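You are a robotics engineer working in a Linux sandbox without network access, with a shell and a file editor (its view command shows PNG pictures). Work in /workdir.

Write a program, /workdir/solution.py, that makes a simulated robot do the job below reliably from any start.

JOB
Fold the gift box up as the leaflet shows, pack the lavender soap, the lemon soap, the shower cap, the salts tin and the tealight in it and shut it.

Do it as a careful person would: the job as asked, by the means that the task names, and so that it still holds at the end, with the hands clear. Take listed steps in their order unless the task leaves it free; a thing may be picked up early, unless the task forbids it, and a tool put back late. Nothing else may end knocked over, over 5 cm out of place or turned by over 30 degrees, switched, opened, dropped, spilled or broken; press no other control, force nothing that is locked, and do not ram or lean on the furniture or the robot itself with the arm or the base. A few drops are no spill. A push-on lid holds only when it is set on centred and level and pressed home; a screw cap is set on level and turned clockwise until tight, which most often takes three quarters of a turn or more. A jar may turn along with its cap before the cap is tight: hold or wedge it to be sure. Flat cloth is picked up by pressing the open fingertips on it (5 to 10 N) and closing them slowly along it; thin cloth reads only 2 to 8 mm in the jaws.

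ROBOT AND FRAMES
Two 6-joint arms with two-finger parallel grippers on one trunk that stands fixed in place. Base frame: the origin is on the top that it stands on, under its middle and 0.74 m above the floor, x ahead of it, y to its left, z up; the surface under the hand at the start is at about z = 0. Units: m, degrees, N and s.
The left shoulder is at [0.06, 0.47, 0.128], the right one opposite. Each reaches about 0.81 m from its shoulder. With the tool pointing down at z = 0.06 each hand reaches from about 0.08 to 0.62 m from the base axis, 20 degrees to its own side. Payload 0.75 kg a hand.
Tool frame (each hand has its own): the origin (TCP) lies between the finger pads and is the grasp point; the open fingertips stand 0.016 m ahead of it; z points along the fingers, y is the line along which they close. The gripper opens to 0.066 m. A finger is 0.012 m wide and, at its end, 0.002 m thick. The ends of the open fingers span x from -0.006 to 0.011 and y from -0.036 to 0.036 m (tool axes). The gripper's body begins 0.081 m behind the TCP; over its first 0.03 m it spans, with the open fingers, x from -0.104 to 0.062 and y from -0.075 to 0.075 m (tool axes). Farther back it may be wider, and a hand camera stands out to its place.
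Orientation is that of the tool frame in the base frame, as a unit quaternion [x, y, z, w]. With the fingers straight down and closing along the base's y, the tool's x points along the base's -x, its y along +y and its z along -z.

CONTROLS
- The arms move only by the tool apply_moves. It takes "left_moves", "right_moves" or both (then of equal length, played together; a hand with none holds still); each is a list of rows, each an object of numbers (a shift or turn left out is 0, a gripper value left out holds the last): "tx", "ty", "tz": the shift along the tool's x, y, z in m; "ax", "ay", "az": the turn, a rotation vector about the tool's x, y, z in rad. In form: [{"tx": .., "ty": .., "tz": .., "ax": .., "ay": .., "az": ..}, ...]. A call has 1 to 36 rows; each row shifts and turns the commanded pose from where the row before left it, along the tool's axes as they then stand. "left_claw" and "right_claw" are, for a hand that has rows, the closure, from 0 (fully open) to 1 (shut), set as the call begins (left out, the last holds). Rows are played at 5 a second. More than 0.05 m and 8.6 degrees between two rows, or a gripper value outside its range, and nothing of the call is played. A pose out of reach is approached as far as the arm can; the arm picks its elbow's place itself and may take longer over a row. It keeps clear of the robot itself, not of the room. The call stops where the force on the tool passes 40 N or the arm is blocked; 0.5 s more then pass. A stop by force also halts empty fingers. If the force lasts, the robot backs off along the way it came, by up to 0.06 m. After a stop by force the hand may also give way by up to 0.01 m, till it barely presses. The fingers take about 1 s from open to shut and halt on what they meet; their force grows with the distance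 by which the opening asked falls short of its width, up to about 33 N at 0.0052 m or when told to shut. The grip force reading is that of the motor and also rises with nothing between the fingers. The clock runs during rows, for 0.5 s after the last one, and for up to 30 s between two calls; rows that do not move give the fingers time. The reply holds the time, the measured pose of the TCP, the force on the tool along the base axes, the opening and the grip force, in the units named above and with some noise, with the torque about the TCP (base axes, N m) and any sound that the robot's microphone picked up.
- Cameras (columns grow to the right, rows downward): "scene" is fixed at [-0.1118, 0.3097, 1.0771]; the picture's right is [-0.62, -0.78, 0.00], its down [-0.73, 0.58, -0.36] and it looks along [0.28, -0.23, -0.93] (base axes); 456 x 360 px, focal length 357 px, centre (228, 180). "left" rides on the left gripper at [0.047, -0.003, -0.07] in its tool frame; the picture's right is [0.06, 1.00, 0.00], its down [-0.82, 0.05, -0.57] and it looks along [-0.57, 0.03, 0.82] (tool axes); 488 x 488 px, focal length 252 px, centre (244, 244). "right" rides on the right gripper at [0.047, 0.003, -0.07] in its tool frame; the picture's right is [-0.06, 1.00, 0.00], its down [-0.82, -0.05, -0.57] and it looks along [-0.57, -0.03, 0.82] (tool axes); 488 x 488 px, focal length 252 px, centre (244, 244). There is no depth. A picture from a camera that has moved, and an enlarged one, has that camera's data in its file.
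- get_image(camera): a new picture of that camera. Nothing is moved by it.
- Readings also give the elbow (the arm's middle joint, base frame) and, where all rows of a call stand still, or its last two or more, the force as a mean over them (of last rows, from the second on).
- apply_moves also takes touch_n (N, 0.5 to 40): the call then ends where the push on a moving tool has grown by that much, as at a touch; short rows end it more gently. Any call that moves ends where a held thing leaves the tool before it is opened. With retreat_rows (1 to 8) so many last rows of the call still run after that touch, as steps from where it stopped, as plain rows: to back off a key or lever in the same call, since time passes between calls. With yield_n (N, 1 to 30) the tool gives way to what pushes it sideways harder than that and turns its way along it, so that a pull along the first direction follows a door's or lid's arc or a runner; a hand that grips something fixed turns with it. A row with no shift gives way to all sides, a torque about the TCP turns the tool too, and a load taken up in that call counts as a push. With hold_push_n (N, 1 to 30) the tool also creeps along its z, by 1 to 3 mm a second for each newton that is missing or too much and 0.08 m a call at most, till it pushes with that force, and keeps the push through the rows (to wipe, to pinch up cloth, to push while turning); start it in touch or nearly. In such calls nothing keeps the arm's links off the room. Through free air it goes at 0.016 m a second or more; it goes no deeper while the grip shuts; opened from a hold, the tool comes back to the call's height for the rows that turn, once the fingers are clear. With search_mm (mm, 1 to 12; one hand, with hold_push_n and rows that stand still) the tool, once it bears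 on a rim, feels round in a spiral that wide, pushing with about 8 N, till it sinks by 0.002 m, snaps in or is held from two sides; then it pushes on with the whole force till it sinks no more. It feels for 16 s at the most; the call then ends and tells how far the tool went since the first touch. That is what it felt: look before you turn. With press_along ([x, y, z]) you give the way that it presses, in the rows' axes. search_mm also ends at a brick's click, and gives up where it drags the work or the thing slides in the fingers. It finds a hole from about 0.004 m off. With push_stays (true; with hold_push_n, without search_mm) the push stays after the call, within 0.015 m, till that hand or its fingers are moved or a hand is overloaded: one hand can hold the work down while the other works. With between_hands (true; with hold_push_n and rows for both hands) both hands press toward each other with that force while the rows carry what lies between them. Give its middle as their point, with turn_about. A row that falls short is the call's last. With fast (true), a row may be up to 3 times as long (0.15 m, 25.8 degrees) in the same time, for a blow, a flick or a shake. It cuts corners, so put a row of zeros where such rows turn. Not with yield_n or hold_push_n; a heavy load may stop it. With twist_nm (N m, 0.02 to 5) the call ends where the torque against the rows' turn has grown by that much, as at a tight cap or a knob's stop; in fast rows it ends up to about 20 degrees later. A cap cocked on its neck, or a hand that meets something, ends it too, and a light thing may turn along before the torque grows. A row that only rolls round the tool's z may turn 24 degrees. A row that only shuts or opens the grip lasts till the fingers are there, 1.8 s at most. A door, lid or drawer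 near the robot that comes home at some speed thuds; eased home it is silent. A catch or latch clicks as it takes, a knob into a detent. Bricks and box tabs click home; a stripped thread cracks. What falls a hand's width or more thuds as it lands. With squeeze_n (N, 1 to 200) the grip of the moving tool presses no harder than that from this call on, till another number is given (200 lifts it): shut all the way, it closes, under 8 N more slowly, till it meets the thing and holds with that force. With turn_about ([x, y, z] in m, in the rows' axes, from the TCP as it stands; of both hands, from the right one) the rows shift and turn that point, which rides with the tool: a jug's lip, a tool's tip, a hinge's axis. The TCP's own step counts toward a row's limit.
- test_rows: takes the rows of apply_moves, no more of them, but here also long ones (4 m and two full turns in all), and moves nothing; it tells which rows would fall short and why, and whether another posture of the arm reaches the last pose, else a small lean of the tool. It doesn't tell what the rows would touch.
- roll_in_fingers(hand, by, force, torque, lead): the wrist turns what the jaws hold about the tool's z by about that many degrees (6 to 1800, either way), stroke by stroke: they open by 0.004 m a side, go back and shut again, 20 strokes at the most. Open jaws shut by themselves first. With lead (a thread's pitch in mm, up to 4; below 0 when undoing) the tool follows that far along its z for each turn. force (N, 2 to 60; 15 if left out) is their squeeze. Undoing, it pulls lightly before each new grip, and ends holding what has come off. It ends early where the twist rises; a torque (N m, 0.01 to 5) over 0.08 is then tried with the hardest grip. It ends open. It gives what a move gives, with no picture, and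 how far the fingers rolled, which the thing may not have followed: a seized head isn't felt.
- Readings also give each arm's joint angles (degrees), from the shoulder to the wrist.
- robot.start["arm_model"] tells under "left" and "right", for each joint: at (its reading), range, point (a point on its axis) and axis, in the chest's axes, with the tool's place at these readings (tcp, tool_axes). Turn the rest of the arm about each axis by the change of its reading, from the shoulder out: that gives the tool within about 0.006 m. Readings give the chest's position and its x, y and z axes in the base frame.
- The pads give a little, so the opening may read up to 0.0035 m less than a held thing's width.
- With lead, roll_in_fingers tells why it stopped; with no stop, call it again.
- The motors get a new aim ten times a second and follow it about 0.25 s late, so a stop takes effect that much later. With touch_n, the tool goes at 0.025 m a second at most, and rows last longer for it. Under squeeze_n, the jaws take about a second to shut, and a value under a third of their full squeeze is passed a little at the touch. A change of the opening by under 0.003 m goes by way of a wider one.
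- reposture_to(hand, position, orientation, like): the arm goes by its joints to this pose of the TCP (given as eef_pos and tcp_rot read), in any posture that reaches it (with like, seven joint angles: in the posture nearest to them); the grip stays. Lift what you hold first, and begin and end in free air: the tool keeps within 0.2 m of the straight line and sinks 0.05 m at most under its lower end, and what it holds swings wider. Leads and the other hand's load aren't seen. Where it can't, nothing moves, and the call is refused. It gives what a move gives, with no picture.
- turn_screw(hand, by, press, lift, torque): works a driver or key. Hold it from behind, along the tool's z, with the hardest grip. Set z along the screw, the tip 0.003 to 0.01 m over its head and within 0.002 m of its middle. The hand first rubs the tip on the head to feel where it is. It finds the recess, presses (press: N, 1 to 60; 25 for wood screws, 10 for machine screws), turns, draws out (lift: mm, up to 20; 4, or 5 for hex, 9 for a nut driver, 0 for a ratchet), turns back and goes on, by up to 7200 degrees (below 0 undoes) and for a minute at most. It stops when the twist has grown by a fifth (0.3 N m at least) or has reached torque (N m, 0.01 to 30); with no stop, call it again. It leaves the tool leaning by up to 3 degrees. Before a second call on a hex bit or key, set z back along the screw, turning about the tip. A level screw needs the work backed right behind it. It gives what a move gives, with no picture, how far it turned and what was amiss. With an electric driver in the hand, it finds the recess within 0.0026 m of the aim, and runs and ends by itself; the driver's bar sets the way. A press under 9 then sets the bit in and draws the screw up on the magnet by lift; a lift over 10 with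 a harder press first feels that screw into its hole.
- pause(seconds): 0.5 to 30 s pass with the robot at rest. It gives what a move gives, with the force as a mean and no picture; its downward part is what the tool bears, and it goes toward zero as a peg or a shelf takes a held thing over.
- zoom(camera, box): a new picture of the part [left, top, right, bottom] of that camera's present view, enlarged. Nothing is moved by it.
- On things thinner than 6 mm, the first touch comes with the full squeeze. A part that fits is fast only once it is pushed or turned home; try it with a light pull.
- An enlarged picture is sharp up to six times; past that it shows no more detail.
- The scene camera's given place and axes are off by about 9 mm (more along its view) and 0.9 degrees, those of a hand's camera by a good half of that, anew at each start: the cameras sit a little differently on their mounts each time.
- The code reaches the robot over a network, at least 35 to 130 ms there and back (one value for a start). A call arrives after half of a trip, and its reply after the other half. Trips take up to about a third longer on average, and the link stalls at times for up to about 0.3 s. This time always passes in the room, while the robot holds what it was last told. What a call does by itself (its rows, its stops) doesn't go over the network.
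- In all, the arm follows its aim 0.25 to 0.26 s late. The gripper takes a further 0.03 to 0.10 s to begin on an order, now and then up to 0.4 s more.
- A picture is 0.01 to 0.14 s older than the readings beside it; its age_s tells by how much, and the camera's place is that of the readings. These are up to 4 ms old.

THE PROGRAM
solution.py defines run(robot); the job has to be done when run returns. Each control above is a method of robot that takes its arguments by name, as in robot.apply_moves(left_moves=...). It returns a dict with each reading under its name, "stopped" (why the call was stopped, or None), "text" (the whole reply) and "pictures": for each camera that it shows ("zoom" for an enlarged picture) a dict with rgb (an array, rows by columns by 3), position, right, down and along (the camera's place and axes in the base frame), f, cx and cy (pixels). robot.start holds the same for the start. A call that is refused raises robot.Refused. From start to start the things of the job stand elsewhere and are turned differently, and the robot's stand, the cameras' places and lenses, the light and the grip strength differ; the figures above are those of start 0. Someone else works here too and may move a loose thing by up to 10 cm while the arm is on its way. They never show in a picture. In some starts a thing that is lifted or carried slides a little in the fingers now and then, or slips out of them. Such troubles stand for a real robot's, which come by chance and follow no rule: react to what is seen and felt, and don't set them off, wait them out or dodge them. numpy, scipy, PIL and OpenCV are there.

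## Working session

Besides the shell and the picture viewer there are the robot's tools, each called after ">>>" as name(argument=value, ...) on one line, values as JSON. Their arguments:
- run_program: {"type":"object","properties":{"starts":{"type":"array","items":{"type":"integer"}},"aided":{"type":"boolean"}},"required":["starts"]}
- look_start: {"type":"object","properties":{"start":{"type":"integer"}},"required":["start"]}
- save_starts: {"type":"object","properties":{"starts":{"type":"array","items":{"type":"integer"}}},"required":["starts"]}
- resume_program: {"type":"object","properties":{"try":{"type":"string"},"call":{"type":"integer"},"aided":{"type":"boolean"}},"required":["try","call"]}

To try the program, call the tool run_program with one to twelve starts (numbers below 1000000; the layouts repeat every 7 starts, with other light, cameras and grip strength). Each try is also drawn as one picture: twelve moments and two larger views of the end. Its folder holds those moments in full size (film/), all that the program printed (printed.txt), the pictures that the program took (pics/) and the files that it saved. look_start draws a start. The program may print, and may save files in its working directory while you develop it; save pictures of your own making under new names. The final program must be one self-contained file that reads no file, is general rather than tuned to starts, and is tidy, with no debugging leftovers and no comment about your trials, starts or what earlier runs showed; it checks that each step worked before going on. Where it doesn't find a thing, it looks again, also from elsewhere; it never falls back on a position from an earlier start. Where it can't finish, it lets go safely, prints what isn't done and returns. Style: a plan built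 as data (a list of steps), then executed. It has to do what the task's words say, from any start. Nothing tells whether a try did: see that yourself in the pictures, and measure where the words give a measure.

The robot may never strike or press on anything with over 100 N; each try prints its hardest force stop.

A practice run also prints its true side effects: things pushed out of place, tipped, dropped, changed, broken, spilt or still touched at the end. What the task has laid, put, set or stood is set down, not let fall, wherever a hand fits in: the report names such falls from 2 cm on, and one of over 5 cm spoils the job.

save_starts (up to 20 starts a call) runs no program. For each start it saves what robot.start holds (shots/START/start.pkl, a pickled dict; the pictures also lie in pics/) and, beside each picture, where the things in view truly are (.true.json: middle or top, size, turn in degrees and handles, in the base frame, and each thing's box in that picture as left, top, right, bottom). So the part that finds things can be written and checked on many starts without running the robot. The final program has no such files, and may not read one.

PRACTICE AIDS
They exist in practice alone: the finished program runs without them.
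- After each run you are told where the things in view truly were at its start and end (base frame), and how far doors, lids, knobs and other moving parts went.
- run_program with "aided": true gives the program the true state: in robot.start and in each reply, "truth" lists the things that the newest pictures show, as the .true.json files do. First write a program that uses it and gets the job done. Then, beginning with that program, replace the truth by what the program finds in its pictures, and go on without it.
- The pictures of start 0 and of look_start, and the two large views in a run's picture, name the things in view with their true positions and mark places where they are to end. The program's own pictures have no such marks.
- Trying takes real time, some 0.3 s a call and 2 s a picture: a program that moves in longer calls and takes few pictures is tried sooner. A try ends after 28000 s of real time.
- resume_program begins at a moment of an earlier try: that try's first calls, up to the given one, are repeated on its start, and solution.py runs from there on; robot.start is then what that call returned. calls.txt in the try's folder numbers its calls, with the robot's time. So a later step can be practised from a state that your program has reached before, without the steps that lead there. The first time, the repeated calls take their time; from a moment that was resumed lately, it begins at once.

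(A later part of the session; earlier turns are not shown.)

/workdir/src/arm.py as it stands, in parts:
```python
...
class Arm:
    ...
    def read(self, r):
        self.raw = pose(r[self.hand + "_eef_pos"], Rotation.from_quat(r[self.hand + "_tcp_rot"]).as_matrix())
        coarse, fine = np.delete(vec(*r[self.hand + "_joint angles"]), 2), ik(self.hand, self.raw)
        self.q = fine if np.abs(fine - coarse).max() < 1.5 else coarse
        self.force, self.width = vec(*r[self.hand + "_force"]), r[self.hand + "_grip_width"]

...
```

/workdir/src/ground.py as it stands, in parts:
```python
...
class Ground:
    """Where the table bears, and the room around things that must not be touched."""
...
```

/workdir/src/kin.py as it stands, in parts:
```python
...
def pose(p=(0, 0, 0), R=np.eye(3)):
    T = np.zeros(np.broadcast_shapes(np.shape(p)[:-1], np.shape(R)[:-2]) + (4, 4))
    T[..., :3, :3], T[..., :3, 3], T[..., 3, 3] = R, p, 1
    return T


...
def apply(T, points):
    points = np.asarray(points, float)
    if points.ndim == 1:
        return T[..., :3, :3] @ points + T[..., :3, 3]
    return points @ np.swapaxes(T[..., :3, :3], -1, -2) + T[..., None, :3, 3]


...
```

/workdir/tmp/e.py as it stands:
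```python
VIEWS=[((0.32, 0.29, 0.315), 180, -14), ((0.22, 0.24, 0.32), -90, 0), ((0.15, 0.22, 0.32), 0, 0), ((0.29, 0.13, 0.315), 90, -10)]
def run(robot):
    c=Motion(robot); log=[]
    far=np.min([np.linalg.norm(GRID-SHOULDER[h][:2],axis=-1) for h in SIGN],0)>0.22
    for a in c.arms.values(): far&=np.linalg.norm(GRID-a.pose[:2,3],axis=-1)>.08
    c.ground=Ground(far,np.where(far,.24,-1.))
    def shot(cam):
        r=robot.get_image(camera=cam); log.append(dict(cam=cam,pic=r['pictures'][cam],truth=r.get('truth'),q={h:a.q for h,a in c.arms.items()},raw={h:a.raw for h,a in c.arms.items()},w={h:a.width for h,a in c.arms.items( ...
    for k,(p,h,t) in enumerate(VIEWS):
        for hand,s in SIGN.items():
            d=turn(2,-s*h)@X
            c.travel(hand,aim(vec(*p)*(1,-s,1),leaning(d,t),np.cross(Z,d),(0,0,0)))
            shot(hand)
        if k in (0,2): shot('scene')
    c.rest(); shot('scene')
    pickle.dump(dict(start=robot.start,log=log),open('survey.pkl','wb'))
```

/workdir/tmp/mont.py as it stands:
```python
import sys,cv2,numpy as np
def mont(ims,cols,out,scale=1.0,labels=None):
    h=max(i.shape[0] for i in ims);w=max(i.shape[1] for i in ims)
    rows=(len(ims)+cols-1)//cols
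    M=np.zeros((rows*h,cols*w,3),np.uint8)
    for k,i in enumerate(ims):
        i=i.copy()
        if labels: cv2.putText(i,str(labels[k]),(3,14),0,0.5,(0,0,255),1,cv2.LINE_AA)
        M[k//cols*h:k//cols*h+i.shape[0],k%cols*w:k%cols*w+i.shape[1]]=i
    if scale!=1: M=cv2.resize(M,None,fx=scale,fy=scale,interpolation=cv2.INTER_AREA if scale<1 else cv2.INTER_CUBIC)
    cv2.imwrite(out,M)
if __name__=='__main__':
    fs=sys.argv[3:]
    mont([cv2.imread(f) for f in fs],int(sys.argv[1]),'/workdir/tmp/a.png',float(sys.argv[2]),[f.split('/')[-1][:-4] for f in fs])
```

>>> run_program(starts=[0,1,2,3,4,5,6,7,10,16], aided=true)

```text
start 0: the program ran to its end; ended at 52 s after 21 calls; force stops 0; side effects: none; picture: runs/077_start0/film.png
truly, at the start (base frame, m): gift box middle [0.054, 0.174, 0.002], turned 177.0 degrees; lavender soap middle [-0.007, -0.293, 0.01], turned -89.0 degrees; gift box inside top [0.054, 0.172, 0.003], turned 177.0 degrees; lemon soap middle [0.235, -0.161, 0.01], turned 27.0 degrees; shower cap middle [0.214, -0.365, 0.009], turned -2.0 degrees; salts tin middle [0.139, -0.264, 0.01], turned -96.0 degrees; tealight middle [0.06, -0.262, 0.009], turned -76.0 degrees; leaflet middle [0.428, 0.255, 0.133], turned -89.0 degrees; socket cup middle [0.32, -0.11, 0.018], turned -98.0 degrees; gift box left front ear middle [0.187, 0.285, 0.002], turned to -0.0 degrees (shut 90.0, open 0.0); gift box left lid wing middle [0.161, -0.066, 0.002], turned to 0.0 degrees (shut 90.0, open 0.0); gift box lid flap middle [0.038, -0.166, 0.002], turned to 0.0 degrees (shut 90.0, open 0.0); gift box inner wall middle [0.062, 0.351, 0.002], turned to -0.0 degrees (shut 90.0, open 0.0); gift box wall top middle [0.061, 0.322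, 0.002], turned to -0.0 degrees (shut 90.0, open 0.0)
truly, at the end (base frame, m): gift box middle [0.054, 0.174, 0.002], turned 177.0 degrees; lavender soap middle [-0.007, -0.293, 0.01], turned -89.0 degrees; gift box inside top [0.054, 0.172, 0.003], turned 177.0 degrees; lemon soap middle [0.235, -0.161, 0.01], turned 27.0 degrees; shower cap middle [0.214, -0.365, 0.009], turned -2.0 degrees; salts tin middle [0.139, -0.264, 0.01], turned -96.0 degrees; tealight middle [0.06, -0.262, 0.009], turned -76.0 degrees; leaflet middle [0.428, 0.255, 0.133], turned -89.0 degrees; gift box left front ear middle [0.187, 0.285, 0.002], turned to -0.0 degrees (shut 90.0, open 0.0); gift box inner wall middle [0.062, 0.351, 0.002], turned to -0.0 degrees (shut 90.0, open 0.0); gift box wall top middle [0.061, 0.322, 0.002], turned to -0.0 degrees (shut 90.0, open 0.0); gift box front wall middle [0.059, 0.292, 0.002], turned to -0.0 degrees (shut 90.0, open 0.0); gift box left side middle [0.182, 0.168, 0.002], turned to 0.0 degrees (shut 90.0, open 0.0); socket cup middle [0.32, -0.11, 0.018], turned -98.0 degrees
truly, parts that move: gift box left front ear turns from 90 (shut) to 0 (open) degrees: -0 at the start, -0 to -0 on the way, -0 at the end; gift box left lid wing turns from 90 (shut) to 0 (open) degrees: 0 at the start, 0 to 0 on the way, 0 at the end; gift box lid flap turns from 90 (shut) to 0 (open) degrees: 0 at the start, 0 to 0 on the way, 0 at the end; gift box inner wall turns from 90 (shut) to 0 (open) degrees: -0 at the start, -0 to -0 on the way, -0 at the end; gift box wall top turns from 90 (shut) to 0 (open) degrees: -0 at the start, -0 to -0 on the way, -0 at the end; gift box left side turns from 90 (shut) to 0 (open) degrees: 0 at the start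, 0 to 0 on the way, 0 at the end; gift box front wall turns from 90 (shut) to 0 (open) degrees: -0 at the start, -0 to -0 on the way, -0 at the end; gift box left back ear turns from 90 (shut) to 0 (open) degrees: 0 at the start, 0 to 0 on the way, 0 at the end

start 1: the program ran to its end; ended at 52 s after 21 calls; force stops 0; side effects: none; picture: runs/077_start1/film.png
truly, at the start (base frame, m): gift box middle [0.151, -0.222, 0.002], turned 4.0 degrees; lavender soap middle [0.271, 0.378, 0.01], turned 110.0 degrees; gift box inside top [0.15, -0.22, 0.003], turned 4.0 degrees; lemon soap middle [0.108, 0.326, 0.01], turned -141.0 degrees; shower cap middle [0.199, 0.511, 0.009], turned 153.0 degrees; tealight middle [0.241, 0.302, 0.009], turned 86.0 degrees; gift box right front ear middle [0.287, -0.33, 0.002], turned to -0.0 degrees (shut 90.0, open 0.0); gift box inner wall middle [0.163, -0.399, 0.002], turned to -0.0 degrees (shut 90.0, open 0.0); gift box wall top middle [0.161, -0.37, 0.002], turned to -0.0 degrees (shut 90.0, open 0.0); gift box front wall middle [0.159, -0.34, 0.002], turned to -0.0 degrees (shut 90.0, open 0.0); gift box right side middle [0.278, -0.213, 0.002], turned to 0.0 degrees (shut 90.0, open 0.0); gift box lid flap middle [0.126, 0.117, 0.002], turned to 0.0 degrees (shut 90.0, open 0.0); gift box left front ear middle [0.031, -0.348, 0.002], turned to -0.0 degrees (shut 90.0, open 0.0); gift box right lid wing middle [0.251, 0.02, 0.002], turned to 0.0 degrees (shut 90.0, open 0.0); gift box right back ear middle [0.27, -0.096, 0.002], turned to 0.0 degrees (shut 90.0, open 0.0)
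truly, at the end (base frame, m): gift box middle [0.151, -0.222, 0.002], turned 4.0 degrees; lavender soap middle [0.271, 0.378, 0.01], turned 110.0 degrees; gift box inside top [0.15, -0.22, 0.003], turned 4.0 degrees; lemon soap middle [0.108, 0.326, 0.01], turned -141.0 degrees; shower cap middle [0.199, 0.511, 0.009], turned 153.0 degrees; salts tin middle [0.151, 0.215, 0.01], turned 77.0 degrees; tealight middle [0.241, 0.302, 0.009], turned 86.0 degrees; gift box right front ear middle [0.287, -0.33, 0.002], turned to -0.0 degrees (shut 90.0, open 0.0); gift box inner wall middle [0.163, -0.399, 0.002], turned to -0.0 degrees (shut 90.0, open 0.0); gift box wall top middle [0.161, -0.37, 0.002], turned to -0.0 degrees (shut 90.0, open 0.0); gift box front wall middle [0.159, -0.34, 0.002], turned to -0.0 degrees (shut 90.0, open 0.0); gift box right side middle [0.278, -0.213, 0.002], turned to 0.0 degrees (shut 90.0, open 0.0); gift box left front ear middle [0.031, -0.348, 0.002], turned to -0.0 degrees (shut 90.0, open 0.0)
truly, parts that move: gift box right front ear turns from 90 (shut) to 0 (open) degrees: -0 at the start, -0 to -0 on the way, -0 at the end; gift box inner wall turns from 90 (shut) to 0 (open) degrees: -0 at the start, -0 to -0 on the way, -0 at the end; gift box wall top turns from 90 (shut) to 0 (open) degrees: -0 at the start, -0 to -0 on the way, -0 at the end; gift box front wall turns from 90 (shut) to 0 (open) degrees: -0 at the start, -0 to -0 on the way, -0 at the end; gift box right side turns from 90 (shut) to 0 (open) degrees: 0 at the start, 0 to 0 on the way, 0 at the end; gift box lid flap turns from 90 (shut) to 0 (open) degrees: 0 at the start, 0 to 0 on the way, 0 at the end; gift box left front ear turns from 90 (shut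) to 0 (open) degrees: -0 at the start, -0 to -0 on the way, -0 at the end; gift box right lid wing turns from 90 (shut) to 0 (open) degrees: 0 at the start, 0 to 0 on the way, 0 at the end

start 2: the program ran to its end; ended at 52 s after 21 calls; force stops 0; side effects: none; picture: runs/077_start2/film.png
truly, at the start (base frame, m): gift box middle [0.076, 0.246, 0.002], turned 147.0 degrees; lavender soap middle [0.069, -0.32, 0.01], turned -84.0 degrees; gift box inside top [0.075, 0.245, 0.003], turned 147.0 degrees; lemon soap middle [0.124, -0.169, 0.01], turned 20.0 degrees; shower cap middle [0.216, -0.44, 0.009], turned -2.0 degrees; salts tin middle [0.205, -0.09, 0.01], turned -101.0 degrees; tealight middle [0.041, -0.141, 0.009], turned -80.0 degrees; socket cup middle [0.32, -0.11, 0.018], turned -98.0 degrees; gift box left back ear middle [0.121, 0.078, 0.002], turned to 0.0 degrees (shut 90.0, open 0.0); gift box left side middle [0.184, 0.177, 0.002], turned to 0.0 degrees (shut 90.0, open 0.0); gift box left lid wing middle [0.049, -0.015, 0.002], turned to 0.0 degrees (shut 90.0, open 0.0); leaflet middle [0.457, 0.246, 0.133], turned -92.0 degrees; gift box left front ear middle [0.247, 0.276, 0.002], turned to -0.0 degrees (shut 90.0, open 0.0); gift box back wall middle [0.012, 0.147, 0.002], turned to -0.0 degrees (shut 90.0, open 0.0); gift box lid middle [-0.048, 0.051, 0.002], turned to -0.0 degrees (shut 90.0, open 0.0); gift box front wall middle [0.14, 0.346, 0.002], turned to -0.0 degrees (shut 90.0, open 0.0)
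truly, at the end (base frame, m): gift box middle [0.076, 0.246, 0.002], turned 147.0 degrees; lavender soap middle [0.069, -0.32, 0.01], turned -84.0 degrees; gift box inside top [0.075, 0.245, 0.003], turned 147.0 degrees; lemon soap middle [0.124, -0.169, 0.01], turned 20.0 degrees; shower cap middle [0.216, -0.44, 0.009], turned -2.0 degrees; salts tin middle [0.205, -0.09, 0.01], turned -101.0 degrees; tealight middle [0.041, -0.141, 0.009], turned -80.0 degrees; gift box inner wall middle [0.172, 0.396, 0.002], turned to -0.0 degrees (shut 90.0, open 0.0); gift box wall top middle [0.156, 0.371, 0.002], turned to -0.0 degrees (shut 90.0, open 0.0); leaflet middle [0.457, 0.246, 0.133], turned -92.0 degrees; gift box left front ear middle [0.247, 0.276, 0.002], turned to -0.0 degrees (shut 90.0, open 0.0); gift box front wall middle [0.14, 0.346, 0.002], turned to -0.0 degrees (shut 90.0, open 0.0); gift box left side middle [0.184, 0.177, 0.002], turned to 0.0 degrees (shut 90.0, open 0.0); socket cup middle [0.32, -0.11, 0.018], turned -98.0 degrees
truly, parts that move: gift box left back ear turns from 90 (shut) to 0 (open) degrees: 0 at the start, 0 to 0 on the way, 0 at the end; gift box left side turns from 90 (shut) to 0 (open) degrees: 0 at the start, 0 to 0 on the way, 0 at the end; gift box left lid wing turns from 90 (shut) to 0 (open) degrees: 0 at the start, 0 to 0 on the way, 0 at the end; gift box left front ear turns from 90 (shut) to 0 (open) degrees: -0 at the start, -0 to -0 on the way, -0 at the end; gift box back wall turns from 90 (shut) to 0 (open) degrees: -0 at the start, -0 to -0 on the way, -0 at the end; gift box lid turns from 90 (shut) to 0 (open) degrees: -0 at the start, -0 to -0 on the way, -0 at the end; gift box front wall turns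 from 90 (shut) to 0 (open) degrees: -0 at the start, -0 to -0 on the way, -0 at the end; gift box inner wall turns from 90 (shut) to 0 (open) degrees: -0 at the start, -0 to -0 on the way, -0 at the end

start 3: the program ran to its end; ended at 53 s after 21 calls; force stops 0; side effects: none; picture: runs/077_start3/film.png
truly, at the start (base frame, m): gift box middle [0.202, -0.157, 0.002], turned -30.0 degrees; lavender soap middle [0.126, 0.351, 0.01], turned 108.0 degrees; gift box inside top [0.203, -0.155, 0.003], turned -30.0 degrees; lemon soap middle [0.159, 0.256, 0.01], turned -164.0 degrees; shower cap middle [0.273, 0.477, 0.009], turned 134.0 degrees; salts tin middle [0.063, 0.103, 0.01], turned 71.0 degrees; tealight middle [0.319, 0.234, 0.009], turned 76.0 degrees; gift box lid middle [0.318, 0.043, 0.002], turned to 0.0 degrees (shut 90.0, open 0.0); gift box back wall middle [0.262, -0.055, 0.002], turned to -0.0 degrees (shut 90.0, open 0.0); gift box left lid wing middle [0.218, 0.105, 0.002], turned to 0.0 degrees (shut 90.0, open 0.0); gift box right lid wing middle [0.422, -0.013, 0.002], turned to 0.0 degrees (shut 90.0, open 0.0); gift box left back ear middle [0.151, 0.009, 0.002], turned to 0.0 degrees (shut 90.0, open 0.0); gift box lid flap middle [0.373, 0.137, 0.002], turned to 0.0 degrees (shut 90.0, open 0.0); gift box right back ear middle [0.372, -0.12, 0.002], turned to 0.0 degrees (shut 90.0, open 0.0); gift box left side middle [0.091, -0.092, 0.002], turned to 0.0 degrees (shut 90.0, open 0.0); gift box right side middle [0.313, -0.221, 0.002], turned to 0.0 degrees (shut 90.0, open 0.0)
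truly, at the end (base frame, m): gift box middle [0.202, -0.157, 0.002], turned -30.0 degrees; lavender soap middle [0.126, 0.351, 0.01], turned 108.0 degrees; gift box inside top [0.203, -0.155, 0.003], turned -30.0 degrees; lemon soap middle [0.159, 0.256, 0.01], turned -164.0 degrees; shower cap middle [0.273, 0.477, 0.009], turned 134.0 degrees; salts tin middle [0.063, 0.103, 0.01], turned 71.0 degrees; tealight middle [0.319, 0.234, 0.009], turned 76.0 degrees; gift box right front ear middle [0.254, -0.323, 0.002], turned to -0.0 degrees (shut 90.0, open 0.0); gift box inner wall middle [0.113, -0.31, 0.002], turned to -0.0 degrees (shut 90.0, open 0.0); gift box right side middle [0.313, -0.221, 0.002], turned to 0.0 degrees (shut 90.0, open 0.0); gift box wall top middle [0.128, -0.285, 0.002], turned to -0.0 degrees (shut 90.0, open 0.0); gift box front wall middle [0.143, -0.259, 0.002], turned to -0.0 degrees (shut 90.0, open 0.0); gift box lid flap middle [0.373, 0.137, 0.002], turned to 0.0 degrees (shut 90.0, open 0.0)
truly, parts that move: gift box lid turns from 90 (shut) to 0 (open) degrees: 0 at the start, 0 to 0 on the way, 0 at the end; gift box back wall turns from 90 (shut) to 0 (open) degrees: -0 at the start, -0 to -0 on the way, -0 at the end; gift box left lid wing turns from 90 (shut) to 0 (open) degrees: 0 at the start, 0 to 0 on the way, 0 at the end; gift box right lid wing turns from 90 (shut) to 0 (open) degrees: 0 at the start, 0 to 0 on the way, 0 at the end; gift box left back ear turns from 90 (shut) to 0 (open) degrees: 0 at the start, 0 to 0 on the way, 0 at the end; gift box lid flap turns from 90 (shut) to 0 (open) degrees: 0 at the start, 0 to 0 on the way, 0 at the end; gift box right back ear turns from 90 (shut) to 0 (open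) degrees: 0 at the start, 0 to 0 on the way, 0 at the end; gift box left side turns from 90 (shut) to 0 (open) degrees: 0 at the start, 0 to 0 on the way, 0 at the end

start 4: the program ran to its end; ended at 53 s after 21 calls; force stops 0; side effects: none; picture: runs/077_start4/film.png
truly, at the start (base frame, m): gift box middle [0.229, -0.203, 0.002], turned -8.0 degrees; lavender soap middle [0.191, 0.353, 0.01], turned 120.0 degrees; gift box inside top [0.229, -0.201, 0.003], turned -8.0 degrees; lemon soap middle [0.132, 0.243, 0.01], turned -162.0 degrees; shower cap middle [0.236, 0.468, 0.009], turned -178.0 degrees; salts tin middle [0.221, 0.24, 0.01], turned 62.0 degrees; tealight middle [0.394, 0.271, 0.009], turned 116.0 degrees; gift box right front ear middle [0.339, -0.337, 0.002], turned to -0.0 degrees (shut 90.0, open 0.0); gift box inner wall middle [0.204, -0.379, 0.002], turned to -0.0 degrees (shut 90.0, open 0.0); gift box wall top middle [0.208, -0.35, 0.002], turned to -0.0 degrees (shut 90.0, open 0.0); gift box front wall middle [0.212, -0.32, 0.002], turned to -0.0 degrees (shut 90.0, open 0.0); gift box right side middle [0.355, -0.221, 0.002], turned to 0.0 degrees (shut 90.0, open 0.0); gift box left front ear middle [0.085, -0.301, 0.002], turned to -0.0 degrees (shut 90.0, open 0.0); gift box right back ear middle [0.372, -0.105, 0.002], turned to 0.0 degrees (shut 90.0, open 0.0)
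truly, at the end (base frame, m): gift box middle [0.229, -0.203, 0.002], turned -8.0 degrees; lavender soap middle [0.191, 0.353, 0.01], turned 120.0 degrees; gift box inside top [0.229, -0.201, 0.003], turned -8.0 degrees; lemon soap middle [0.132, 0.243, 0.01], turned -162.0 degrees; shower cap middle [0.236, 0.468, 0.009], turned -178.0 degrees; salts tin middle [0.221, 0.24, 0.01], turned 62.0 degrees; tealight middle [0.394, 0.271, 0.009], turned 116.0 degrees; gift box inner wall middle [0.204, -0.379, 0.002], turned to -0.0 degrees (shut 90.0, open 0.0); gift box right front ear middle [0.339, -0.337, 0.002], turned to -0.0 degrees (shut 90.0, open 0.0); gift box wall top middle [0.208, -0.35, 0.002], turned to -0.0 degrees (shut 90.0, open 0.0); gift box front wall middle [0.212, -0.32, 0.002], turned to -0.0 degrees (shut 90.0, open 0.0); gift box right side middle [0.355, -0.221, 0.002], turned to 0.0 degrees (shut 90.0, open 0.0); gift box left front ear middle [0.085, -0.301, 0.002], turned to -0.0 degrees (shut 90.0, open 0.0); gift box lid flap middle [0.277, 0.133, 0.002], turned to 0.0 degrees (shut 90.0, open 0.0); gift box left side middle [0.102, -0.185, 0.002], turned to 0.0 degrees (shut 90.0, open 0.0)
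truly, parts that move: gift box right front ear turns from 90 (shut) to 0 (open) degrees: -0 at the start, -0 to -0 on the way, -0 at the end; gift box inner wall turns from 90 (shut) to 0 (open) degrees: -0 at the start, -0 to -0 on the way, -0 at the end; gift box wall top turns from 90 (shut) to 0 (open) degrees: -0 at the start, -0 to -0 on the way, -0 at the end; gift box front wall turns from 90 (shut) to 0 (open) degrees: -0 at the start, -0 to -0 on the way, -0 at the end; gift box right side turns from 90 (shut) to 0 (open) degrees: 0 at the start, 0 to 0 on the way, 0 at the end; gift box left front ear turns from 90 (shut) to 0 (open) degrees: -0 at the start, -0 to -0 on the way, -0 at the end; gift box right back ear turns from 90 (shut) to 0 (open) degrees: 0 at the start, 0 to 0 on the way, 0 at the end; gift box lid flap turns from 90 (shut) to 0 (open) degrees: 0 at the start, 0 to 0 on the way, 0 at the end

start 5: the program ran to its end; ended at 53 s after 21 calls; force stops 0; side effects: none; picture: runs/077_start5/film.png
truly, at the start (base frame, m): gift box middle [0.124, 0.208, 0.002], turned 151.0 degrees; lavender soap middle [0.123, -0.231, 0.01], turned -55.0 degrees; gift box inside top [0.123, 0.206, 0.003], turned 151.0 degrees; lemon soap middle [0.263, -0.229, 0.01], turned -5.0 degrees; shower cap middle [0.236, -0.352, 0.009], turned 2.0 degrees; salts tin middle [0.196, -0.109, 0.01], turned -120.0 degrees; tealight middle [0.018, -0.215, 0.009], turned -128.0 degrees; socket cup middle [0.32, -0.11, 0.018], turned -98.0 degrees; gift box left back ear middle [0.179, 0.043, 0.002], turned to 0.0 degrees (shut 90.0, open 0.0); gift box left side middle [0.236, 0.146, 0.002], turned to 0.0 degrees (shut 90.0, open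 0.0); gift box left lid wing middle [0.113, -0.055, 0.002], turned to 0.0 degrees (shut 90.0, open 0.0); leaflet middle [0.462, 0.185, 0.133], turned -82.0 degrees; gift box back wall middle [0.067, 0.104, 0.002], turned to -0.0 degrees (shut 90.0, open 0.0); gift box left front ear middle [0.293, 0.249, 0.002], turned to -0.0 degrees (shut 90.0, open 0.0); gift box lid middle [0.012, 0.005, 0.002], turned to 0.0 degrees (shut 90.0, open 0.0); gift box lid flap middle [-0.04, -0.09, 0.002], turned to 0.0 degrees (shut 90.0, open 0.0)
truly, at the end (base frame, m): gift box middle [0.124, 0.208, 0.002], turned 151.0 degrees; lavender soap middle [0.123, -0.231, 0.01], turned -55.0 degrees; gift box inside top [0.123, 0.206, 0.003], turned 151.0 degrees; lemon soap middle [0.263, -0.229, 0.01], turned -5.0 degrees; shower cap middle [0.236, -0.352, 0.009], turned 2.0 degrees; salts tin middle [0.196, -0.109, 0.01], turned -120.0 degrees; tealight middle [0.018, -0.215, 0.009], turned -128.0 degrees; gift box inner wall middle [0.21, 0.363, 0.002], turned to -0.0 degrees (shut 90.0, open 0.0); gift box wall top middle [0.196, 0.337, 0.002], turned to -0.0 degrees (shut 90.0, open 0.0); gift box front wall middle [0.181, 0.311, 0.002], turned to -0.0 degrees (shut 90.0, open 0.0); gift box left front ear middle [0.293, 0.249, 0.002], turned to -0.0 degrees (shut 90.0, open 0.0); gift box right front ear middle [0.069, 0.373, 0.002], turned to -0.0 degrees (shut 90.0, open 0.0); leaflet middle [0.462, 0.185, 0.133], turned -82.0 degrees; gift box left side middle [0.236, 0.146, 0.002], turned to 0.0 degrees (shut 90.0, open 0.0); socket cup middle [0.32, -0.11, 0.018], turned -98.0 degrees; gift box right side middle [0.012, 0.27, 0.002], turned to 0.0 degrees (shut 90.0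, open 0.0)
truly, parts that move: gift box left back ear turns from 90 (shut) to 0 (open) degrees: 0 at the start, 0 to 0 on the way, 0 at the end; gift box left side turns from 90 (shut) to 0 (open) degrees: 0 at the start, 0 to 0 on the way, 0 at the end; gift box left lid wing turns from 90 (shut) to 0 (open) degrees: 0 at the start, 0 to 0 on the way, 0 at the end; gift box back wall turns from 90 (shut) to 0 (open) degrees: -0 at the start, -0 to -0 on the way, -0 at the end; gift box left front ear turns from 90 (shut) to 0 (open) degrees: -0 at the start, -0 to -0 on the way, -0 at the end; gift box lid turns from 90 (shut) to 0 (open) degrees: 0 at the start, 0 to 0 on the way, 0 at the end; gift box lid flap turns from 90 (shut) to 0 (open) degrees: 0 at the start, 0 to 0 on the way, 0 at the end; gift box inner wall turns from 90 (shut) to 0 (open) degrees: -0 at the start, -0 to -0 on the way, -0 at the end

start 6: the program ran to its end; ended at 52 s after 21 calls; force stops 0; side effects: none; picture: runs/077_start6/film.png
truly, at the start (base frame, m): gift box middle [0.168, -0.202, 0.002], turned 2.0 degrees; lavender soap middle [0.171, 0.356, 0.01], turned 118.0 degrees; gift box inside top [0.168, -0.2, 0.003], turned 2.0 degrees; lemon soap middle [0.089, 0.291, 0.01], turned 177.0 degrees; shower cap middle [0.256, 0.416, 0.009], turned 179.0 degrees; salts tin middle [0.187, 0.232, 0.01], turned 62.0 degrees; tealight middle [0.293, 0.212, 0.009], turned 121.0 degrees; gift box right front ear middle [0.3, -0.315, 0.002], turned to -0.0 degrees (shut 90.0, open 0.0); gift box inner wall middle [0.174, -0.379, 0.002], turned to -0.0 degrees (shut 90.0, open 0.0); gift box wall top middle [0.173, -0.35, 0.002], turned to -0.0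 degrees (shut 90.0, open 0.0); gift box front wall middle [0.172, -0.32, 0.002], turned to -0.0 degrees (shut 90.0, open 0.0); gift box right side middle [0.296, -0.198, 0.002], turned to 0.0 degrees (shut 90.0, open 0.0); gift box left front ear middle [0.044, -0.323, 0.002], turned to -0.0 degrees (shut 90.0, open 0.0); gift box lid flap middle [0.157, 0.138, 0.002], turned to 0.0 degrees (shut 90.0, open 0.0)
truly, at the end (base frame, m): gift box middle [0.168, -0.202, 0.002], turned 2.0 degrees; lavender soap middle [0.171, 0.356, 0.01], turned 118.0 degrees; gift box inside top [0.168, -0.2, 0.003], turned 2.0 degrees; lemon soap middle [0.089, 0.291, 0.01], turned 177.0 degrees; shower cap middle [0.256, 0.416, 0.009], turned 179.0 degrees; salts tin middle [0.187, 0.232, 0.01], turned 62.0 degrees; tealight middle [0.293, 0.212, 0.009], turned 121.0 degrees; gift box inner wall middle [0.174, -0.379, 0.002], turned to -0.0 degrees (shut 90.0, open 0.0); gift box right front ear middle [0.3, -0.315, 0.002], turned to -0.0 degrees (shut 90.0, open 0.0); gift box wall top middle [0.173, -0.35, 0.002], turned to -0.0 degrees (shut 90.0, open 0.0); gift box front wall middle [0.172, -0.32, 0.002], turned to -0.0 degrees (shut 90.0, open 0.0); gift box right side middle [0.296, -0.198, 0.002], turned to 0.0 degrees (shut 90.0, open 0.0); gift box left front ear middle [0.044, -0.323, 0.002], turned to -0.0 degrees (shut 90.0, open 0.0)
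truly, parts that move: gift box right front ear turns from 90 (shut) to 0 (open) degrees: -0 at the start, -0 to -0 on the way, -0 at the end; gift box inner wall turns from 90 (shut) to 0 (open) degrees: -0 at the start, -0 to -0 on the way, -0 at the end; gift box wall top turns from 90 (shut) to 0 (open) degrees: -0 at the start, -0 to -0 on the way, -0 at the end; gift box front wall turns from 90 (shut) to 0 (open) degrees: -0 at the start, -0 to -0 on the way, -0 at the end; gift box right side turns from 90 (shut) to 0 (open) degrees: 0 at the start, 0 to 0 on the way, 0 at the end; gift box left front ear turns from 90 (shut) to 0 (open) degrees: -0 at the start, -0 to -0 on the way, -0 at the end; gift box lid flap turns from 90 (shut) to 0 (open) degrees: 0 at the start, 0 to 0 on the way, 0 at the end; gift box right lid wing turns from 90 (shut) to 0 (open) degrees: 0 at the start, 0 to 0 on the way, 0 at the end

start 7: the program ran to its end; ended at 52 s after 21 calls; force stops 0; side effects: none; picture: runs/077_start7/film.png
truly, at the start (base frame, m): gift box middle [0.054, 0.174, 0.002], turned 177.0 degrees; lavender soap middle [-0.007, -0.293, 0.01], turned -89.0 degrees; gift box inside top [0.054, 0.172, 0.003], turned 177.0 degrees; lemon soap middle [0.235, -0.161, 0.01], turned 27.0 degrees; shower cap middle [0.214, -0.365, 0.009], turned -2.0 degrees; salts tin middle [0.139, -0.264, 0.01], turned -96.0 degrees; tealight middle [0.06, -0.262, 0.009], turned -76.0 degrees; leaflet middle [0.428, 0.255, 0.133], turned -89.0 degrees; gift box left front ear middle [0.187, 0.285, 0.002], turned to -0.0 degrees (shut 90.0, open 0.0); gift box inner wall middle [0.062, 0.351, 0.002], turned to -0.0 degrees (shut 90.0, open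 0.0); gift box wall top middle [0.061, 0.322, 0.002], turned to -0.0 degrees (shut 90.0, open 0.0); gift box left side middle [0.182, 0.168, 0.002], turned to 0.0 degrees (shut 90.0, open 0.0); gift box front wall middle [0.059, 0.292, 0.002], turned to -0.0 degrees (shut 90.0, open 0.0); socket cup middle [0.32, -0.11, 0.018], turned -98.0 degrees
truly, at the end (base frame, m): gift box middle [0.054, 0.174, 0.002], turned 177.0 degrees; lavender soap middle [-0.007, -0.293, 0.01], turned -89.0 degrees; gift box inside top [0.054, 0.172, 0.003], turned 177.0 degrees; lemon soap middle [0.235, -0.161, 0.01], turned 27.0 degrees; shower cap middle [0.214, -0.365, 0.009], turned -2.0 degrees; salts tin middle [0.139, -0.264, 0.01], turned -96.0 degrees; tealight middle [0.06, -0.262, 0.009], turned -76.0 degrees; leaflet middle [0.428, 0.255, 0.133], turned -89.0 degrees; gift box left front ear middle [0.187, 0.285, 0.002], turned to -0.0 degrees (shut 90.0, open 0.0); gift box inner wall middle [0.062, 0.351, 0.002], turned to -0.0 degrees (shut 90.0, open 0.0); gift box wall top middle [0.061, 0.322, 0.002], turned to -0.0 degrees (shut 90.0, open 0.0); gift box front wall middle [0.059, 0.292, 0.002], turned to -0.0 degrees (shut 90.0, open 0.0); gift box left side middle [0.182, 0.168, 0.002], turned to 0.0 degrees (shut 90.0, open 0.0); socket cup middle [0.32, -0.11, 0.018], turned -98.0 degrees
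truly, parts that move: gift box left front ear turns from 90 (shut) to 0 (open) degrees: -0 at the start, -0 to -0 on the way, -0 at the end; gift box inner wall turns from 90 (shut) to 0 (open) degrees: -0 at the start, -0 to -0 on the way, -0 at the end; gift box wall top turns from 90 (shut) to 0 (open) degrees: -0 at the start, -0 to -0 on the way, -0 at the end; gift box left side turns from 90 (shut) to 0 (open) degrees: 0 at the start, 0 to 0 on the way, 0 at the end; gift box front wall turns from 90 (shut) to 0 (open) degrees: -0 at the start, -0 to -0 on the way, -0 at the end; gift box left back ear turns from 90 (shut) to 0 (open) degrees: 0 at the start, 0 to 0 on the way, 0 at the end; gift box left lid wing turns from 90 (shut) to 0 (open) degrees: 0 at the start, 0 to 0 on the way, 0 at the end; gift box back wall turns from 90 (shut) to 0 (open) degrees: -0 at the start, -0 to -0 on the way, -0 at the end

start 10: the program ran to its end; ended at 53 s after 21 calls; force stops 0; side effects: none; picture: runs/077_start10/film.png
truly, at the start (base frame, m): gift box middle [0.202, -0.157, 0.002], turned -30.0 degrees; lavender soap middle [0.125, 0.351, 0.01], turned 108.0 degrees; gift box inside top [0.203, -0.155, 0.003], turned -30.0 degrees; lemon soap middle [0.158, 0.256, 0.01], turned -164.0 degrees; shower cap middle [0.273, 0.477, 0.009], turned 134.0 degrees; salts tin middle [0.063, 0.103, 0.01], turned 71.0 degrees; tealight middle [0.318, 0.235, 0.009], turned 76.0 degrees; gift box lid middle [0.318, 0.043, 0.002], turned to 0.0 degrees (shut 90.0, open 0.0); gift box back wall middle [0.262, -0.055, 0.002], turned to -0.0 degrees (shut 90.0, open 0.0); gift box left lid wing middle [0.218, 0.105, 0.002], turned to 0.0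 degrees (shut 90.0, open 0.0); gift box right lid wing middle [0.422, -0.013, 0.002], turned to 0.0 degrees (shut 90.0, open 0.0); gift box left back ear middle [0.151, 0.009, 0.002], turned to 0.0 degrees (shut 90.0, open 0.0); gift box right back ear middle [0.372, -0.119, 0.002], turned to 0.0 degrees (shut 90.0, open 0.0); gift box lid flap middle [0.373, 0.137, 0.002], turned to 0.0 degrees (shut 90.0, open 0.0); gift box left side middle [0.091, -0.092, 0.002], turned to 0.0 degrees (shut 90.0, open 0.0); gift box right side middle [0.313, -0.221, 0.002], turned to 0.0 degrees (shut 90.0, open 0.0)
truly, at the end (base frame, m): gift box middle [0.202, -0.157, 0.002], turned -30.0 degrees; lavender soap middle [0.125, 0.351, 0.01], turned 108.0 degrees; gift box inside top [0.203, -0.155, 0.003], turned -30.0 degrees; lemon soap middle [0.158, 0.256, 0.01], turned -164.0 degrees; shower cap middle [0.273, 0.477, 0.009], turned 134.0 degrees; salts tin middle [0.063, 0.103, 0.01], turned 71.0 degrees; tealight middle [0.318, 0.235, 0.009], turned 76.0 degrees; gift box right front ear middle [0.254, -0.323, 0.002], turned to -0.0 degrees (shut 90.0, open 0.0); gift box inner wall middle [0.113, -0.31, 0.002], turned to -0.0 degrees (shut 90.0, open 0.0); gift box right side middle [0.313, -0.221, 0.002], turned to 0.0 degrees (shut 90.0, open 0.0); gift box wall top middle [0.128, -0.285, 0.002], turned to -0.0 degrees (shut 90.0, open 0.0); gift box front wall middle [0.143, -0.259, 0.002], turned to -0.0 degrees (shut 90.0, open 0.0); gift box lid flap middle [0.373, 0.137, 0.002], turned to 0.0 degrees (shut 90.0, open 0.0)
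truly, parts that move: gift box lid turns from 90 (shut) to 0 (open) degrees: 0 at the start, 0 to 0 on the way, 0 at the end; gift box back wall turns from 90 (shut) to 0 (open) degrees: -0 at the start, -0 to -0 on the way, -0 at the end; gift box left lid wing turns from 90 (shut) to 0 (open) degrees: 0 at the start, 0 to 0 on the way, 0 at the end; gift box right lid wing turns from 90 (shut) to 0 (open) degrees: 0 at the start, 0 to 0 on the way, 0 at the end; gift box left back ear turns from 90 (shut) to 0 (open) degrees: 0 at the start, 0 to 0 on the way, 0 at the end; gift box right back ear turns from 90 (shut) to 0 (open) degrees: 0 at the start, 0 to 0 on the way, 0 at the end; gift box lid flap turns from 90 (shut) to 0 (open) degrees: 0 at the start, 0 to 0 on the way, 0 at the end; gift box left side turns from 90 (shut) to 0 (open) degrees: 0 at the start, 0 to 0 on the way, 0 at the end

start 16: the program ran to its end; ended at 53 s after 21 calls; force stops 0; side effects: none; picture: runs/077_start16/film.png
truly, at the start (base frame, m): gift box middle [0.076, 0.246, 0.002], turned 147.0 degrees; lavender soap middle [0.069, -0.32, 0.01], turned -84.0 degrees; gift box inside top [0.075, 0.245, 0.003], turned 147.0 degrees; shower cap middle [0.216, -0.44, 0.009], turned -2.0 degrees; salts tin middle [0.205, -0.09, 0.01], turned -101.0 degrees; tealight middle [0.041, -0.141, 0.009], turned -80.0 degrees; socket cup middle [0.32, -0.11, 0.018], turned -98.0 degrees; gift box left back ear middle [0.121, 0.078, 0.002], turned to 0.0 degrees (shut 90.0, open 0.0); gift box left side middle [0.184, 0.177, 0.002], turned to 0.0 degrees (shut 90.0, open 0.0); leaflet middle [0.457, 0.246, 0.133], turned -92.0 degrees; gift box left lid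 wing middle [0.049, -0.015, 0.002], turned to 0.0 degrees (shut 90.0, open 0.0); gift box left front ear middle [0.247, 0.276, 0.002], turned to -0.0 degrees (shut 90.0, open 0.0); gift box back wall middle [0.012, 0.147, 0.002], turned to -0.0 degrees (shut 90.0, open 0.0); gift box lid middle [-0.048, 0.051, 0.002], turned to -0.0 degrees (shut 90.0, open 0.0); gift box front wall middle [0.14, 0.346, 0.002], turned to -0.0 degrees (shut 90.0, open 0.0); gift box wall top middle [0.156, 0.371, 0.002], turned to -0.0 degrees (shut 90.0, open 0.0)
truly, at the end (base frame, m): gift box middle [0.076, 0.246, 0.002], turned 147.0 degrees; lavender soap middle [0.069, -0.32, 0.01], turned -84.0 degrees; gift box inside top [0.075, 0.245, 0.003], turned 147.0 degrees; shower cap middle [0.216, -0.44, 0.009], turned -2.0 degrees; salts tin middle [0.205, -0.09, 0.01], turned -101.0 degrees; tealight middle [0.041, -0.141, 0.009], turned -80.0 degrees; gift box inner wall middle [0.172, 0.396, 0.002], turned to -0.0 degrees (shut 90.0, open 0.0); gift box wall top middle [0.156, 0.371, 0.002], turned to -0.0 degrees (shut 90.0, open 0.0); leaflet middle [0.457, 0.246, 0.133], turned -92.0 degrees; gift box left front ear middle [0.247, 0.276, 0.002], turned to -0.0 degrees (shut 90.0, open 0.0); gift box front wall middle [0.14, 0.346, 0.002], turned to -0.0 degrees (shut 90.0, open 0.0); gift box left side middle [0.184, 0.177, 0.002], turned to 0.0 degrees (shut 90.0, open 0.0); socket cup middle [0.32, -0.11, 0.018], turned -98.0 degrees
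truly, parts that move: gift box left back ear turns from 90 (shut) to 0 (open) degrees: 0 at the start, 0 to 0 on the way, 0 at the end; gift box left side turns from 90 (shut) to 0 (open) degrees: 0 at the start, 0 to 0 on the way, 0 at the end; gift box left lid wing turns from 90 (shut) to 0 (open) degrees: 0 at the start, 0 to 0 on the way, 0 at the end; gift box left front ear turns from 90 (shut) to 0 (open) degrees: -0 at the start, -0 to -0 on the way, -0 at the end; gift box back wall turns from 90 (shut) to 0 (open) degrees: -0 at the start, -0 to -0 on the way, -0 at the end; gift box lid turns from 90 (shut) to 0 (open) degrees: -0 at the start, -0 to -0 on the way, -0 at the end; gift box front wall turns from 90 (shut) to 0 (open) degrees: -0 at the start, -0 to -0 on the way, -0 at the end; gift box wall top turns from 90 (shut) to 0 (open) degrees: -0 at the start, -0 to -0 on the way, -0 at the end
```

```bash
cd /workdir; ls -d runs/0[78]* | tail -11; python3 tmp/mont.py 4 0.8 $(ls runs/077_start0/pics/*.png | grep -v /000_)
```

```text
runs/076_start4
runs/077_start0
runs/077_start1
runs/077_start10
runs/077_start16
runs/077_start2
runs/077_start3
runs/077_start4
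runs/077_start5
runs/077_start6
runs/077_start7
```

View /workdir/tmp/a.png

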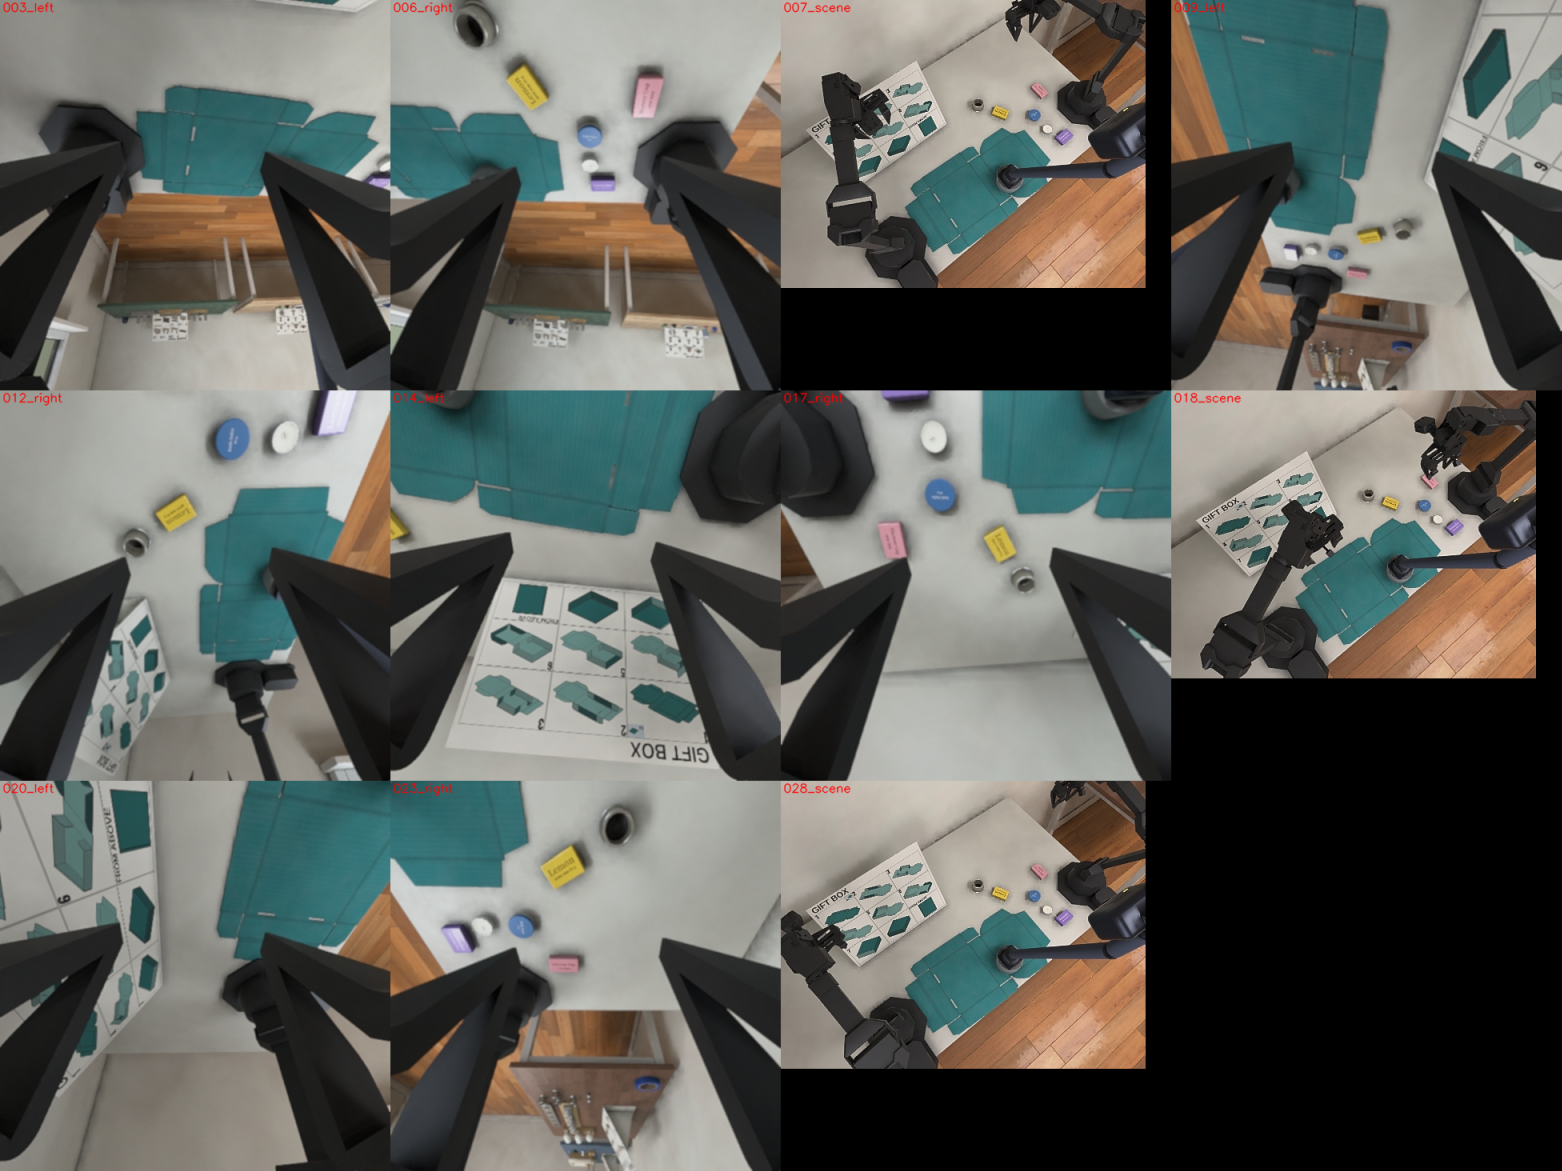

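```bash
cd /workdir
cp tmp/e.py tmp/survey_e.py
python3 - <<'EOF'
import pickle,sys,cv2,numpy as np
sys.path.insert(0,'tmp'); from mont import mont
exec(open('src/kin.py').read())
ims=[]
for n in (0,3,6):
    d=pickle.load(open(f'runs/077_start{n}/survey.pkl','rb'))
    for r in d['log'][5:7]:
        h=r['cam']; p=r['pic']; T=r['raw'][h]; R=np.array([p['right'],p['down'],p['along']]).T
        C=np.linalg.inv(T)@pose(p['position'],R)
        if n==0: print(h,np.round(C,4),r['w'][h])
        for s in (-1,1):
            P=np.array([(x,s*y,z) for x in (-.006,.006) for y in (.033,.035) for z in (.016,)])
            c=apply(np.linalg.inv(C),P); uv=c[:,:2]/c[:,2:]*p['f']+244
            x0,y0=np.int32(uv.mean(0))-(40,30)
            im=cv2.resize(np.uint8(255*(p['rgb'][y0:y0+80,x0:x0+80,::-1]/255)**.6),None,fx=4,fy=4,interpolation=cv2.INTER_CUBIC)
            for u in uv: cv2.circle(im,tuple(np.int32((u-(x0,y0))*4)),2,(0,0,255),-1)
            ims.append(im)
mont(ims,4,'tmp/a.png')
EOF
```

```text
left [[ 0.0606 -0.817  -0.5735  0.0479]
 [ 0.9982  0.0487  0.036  -0.0034]
 [-0.0015 -0.5746  0.8184 -0.0698]
 [ 0.      0.      0.      1.    ]] 0.0658
right [[-0.0591 -0.8165 -0.5743  0.0484]
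 [ 0.9982 -0.0491 -0.0329  0.0035]
 [-0.0013 -0.5753  0.8179 -0.0705]
 [ 0.      0.      0.      1.    ]] 0.0659
```

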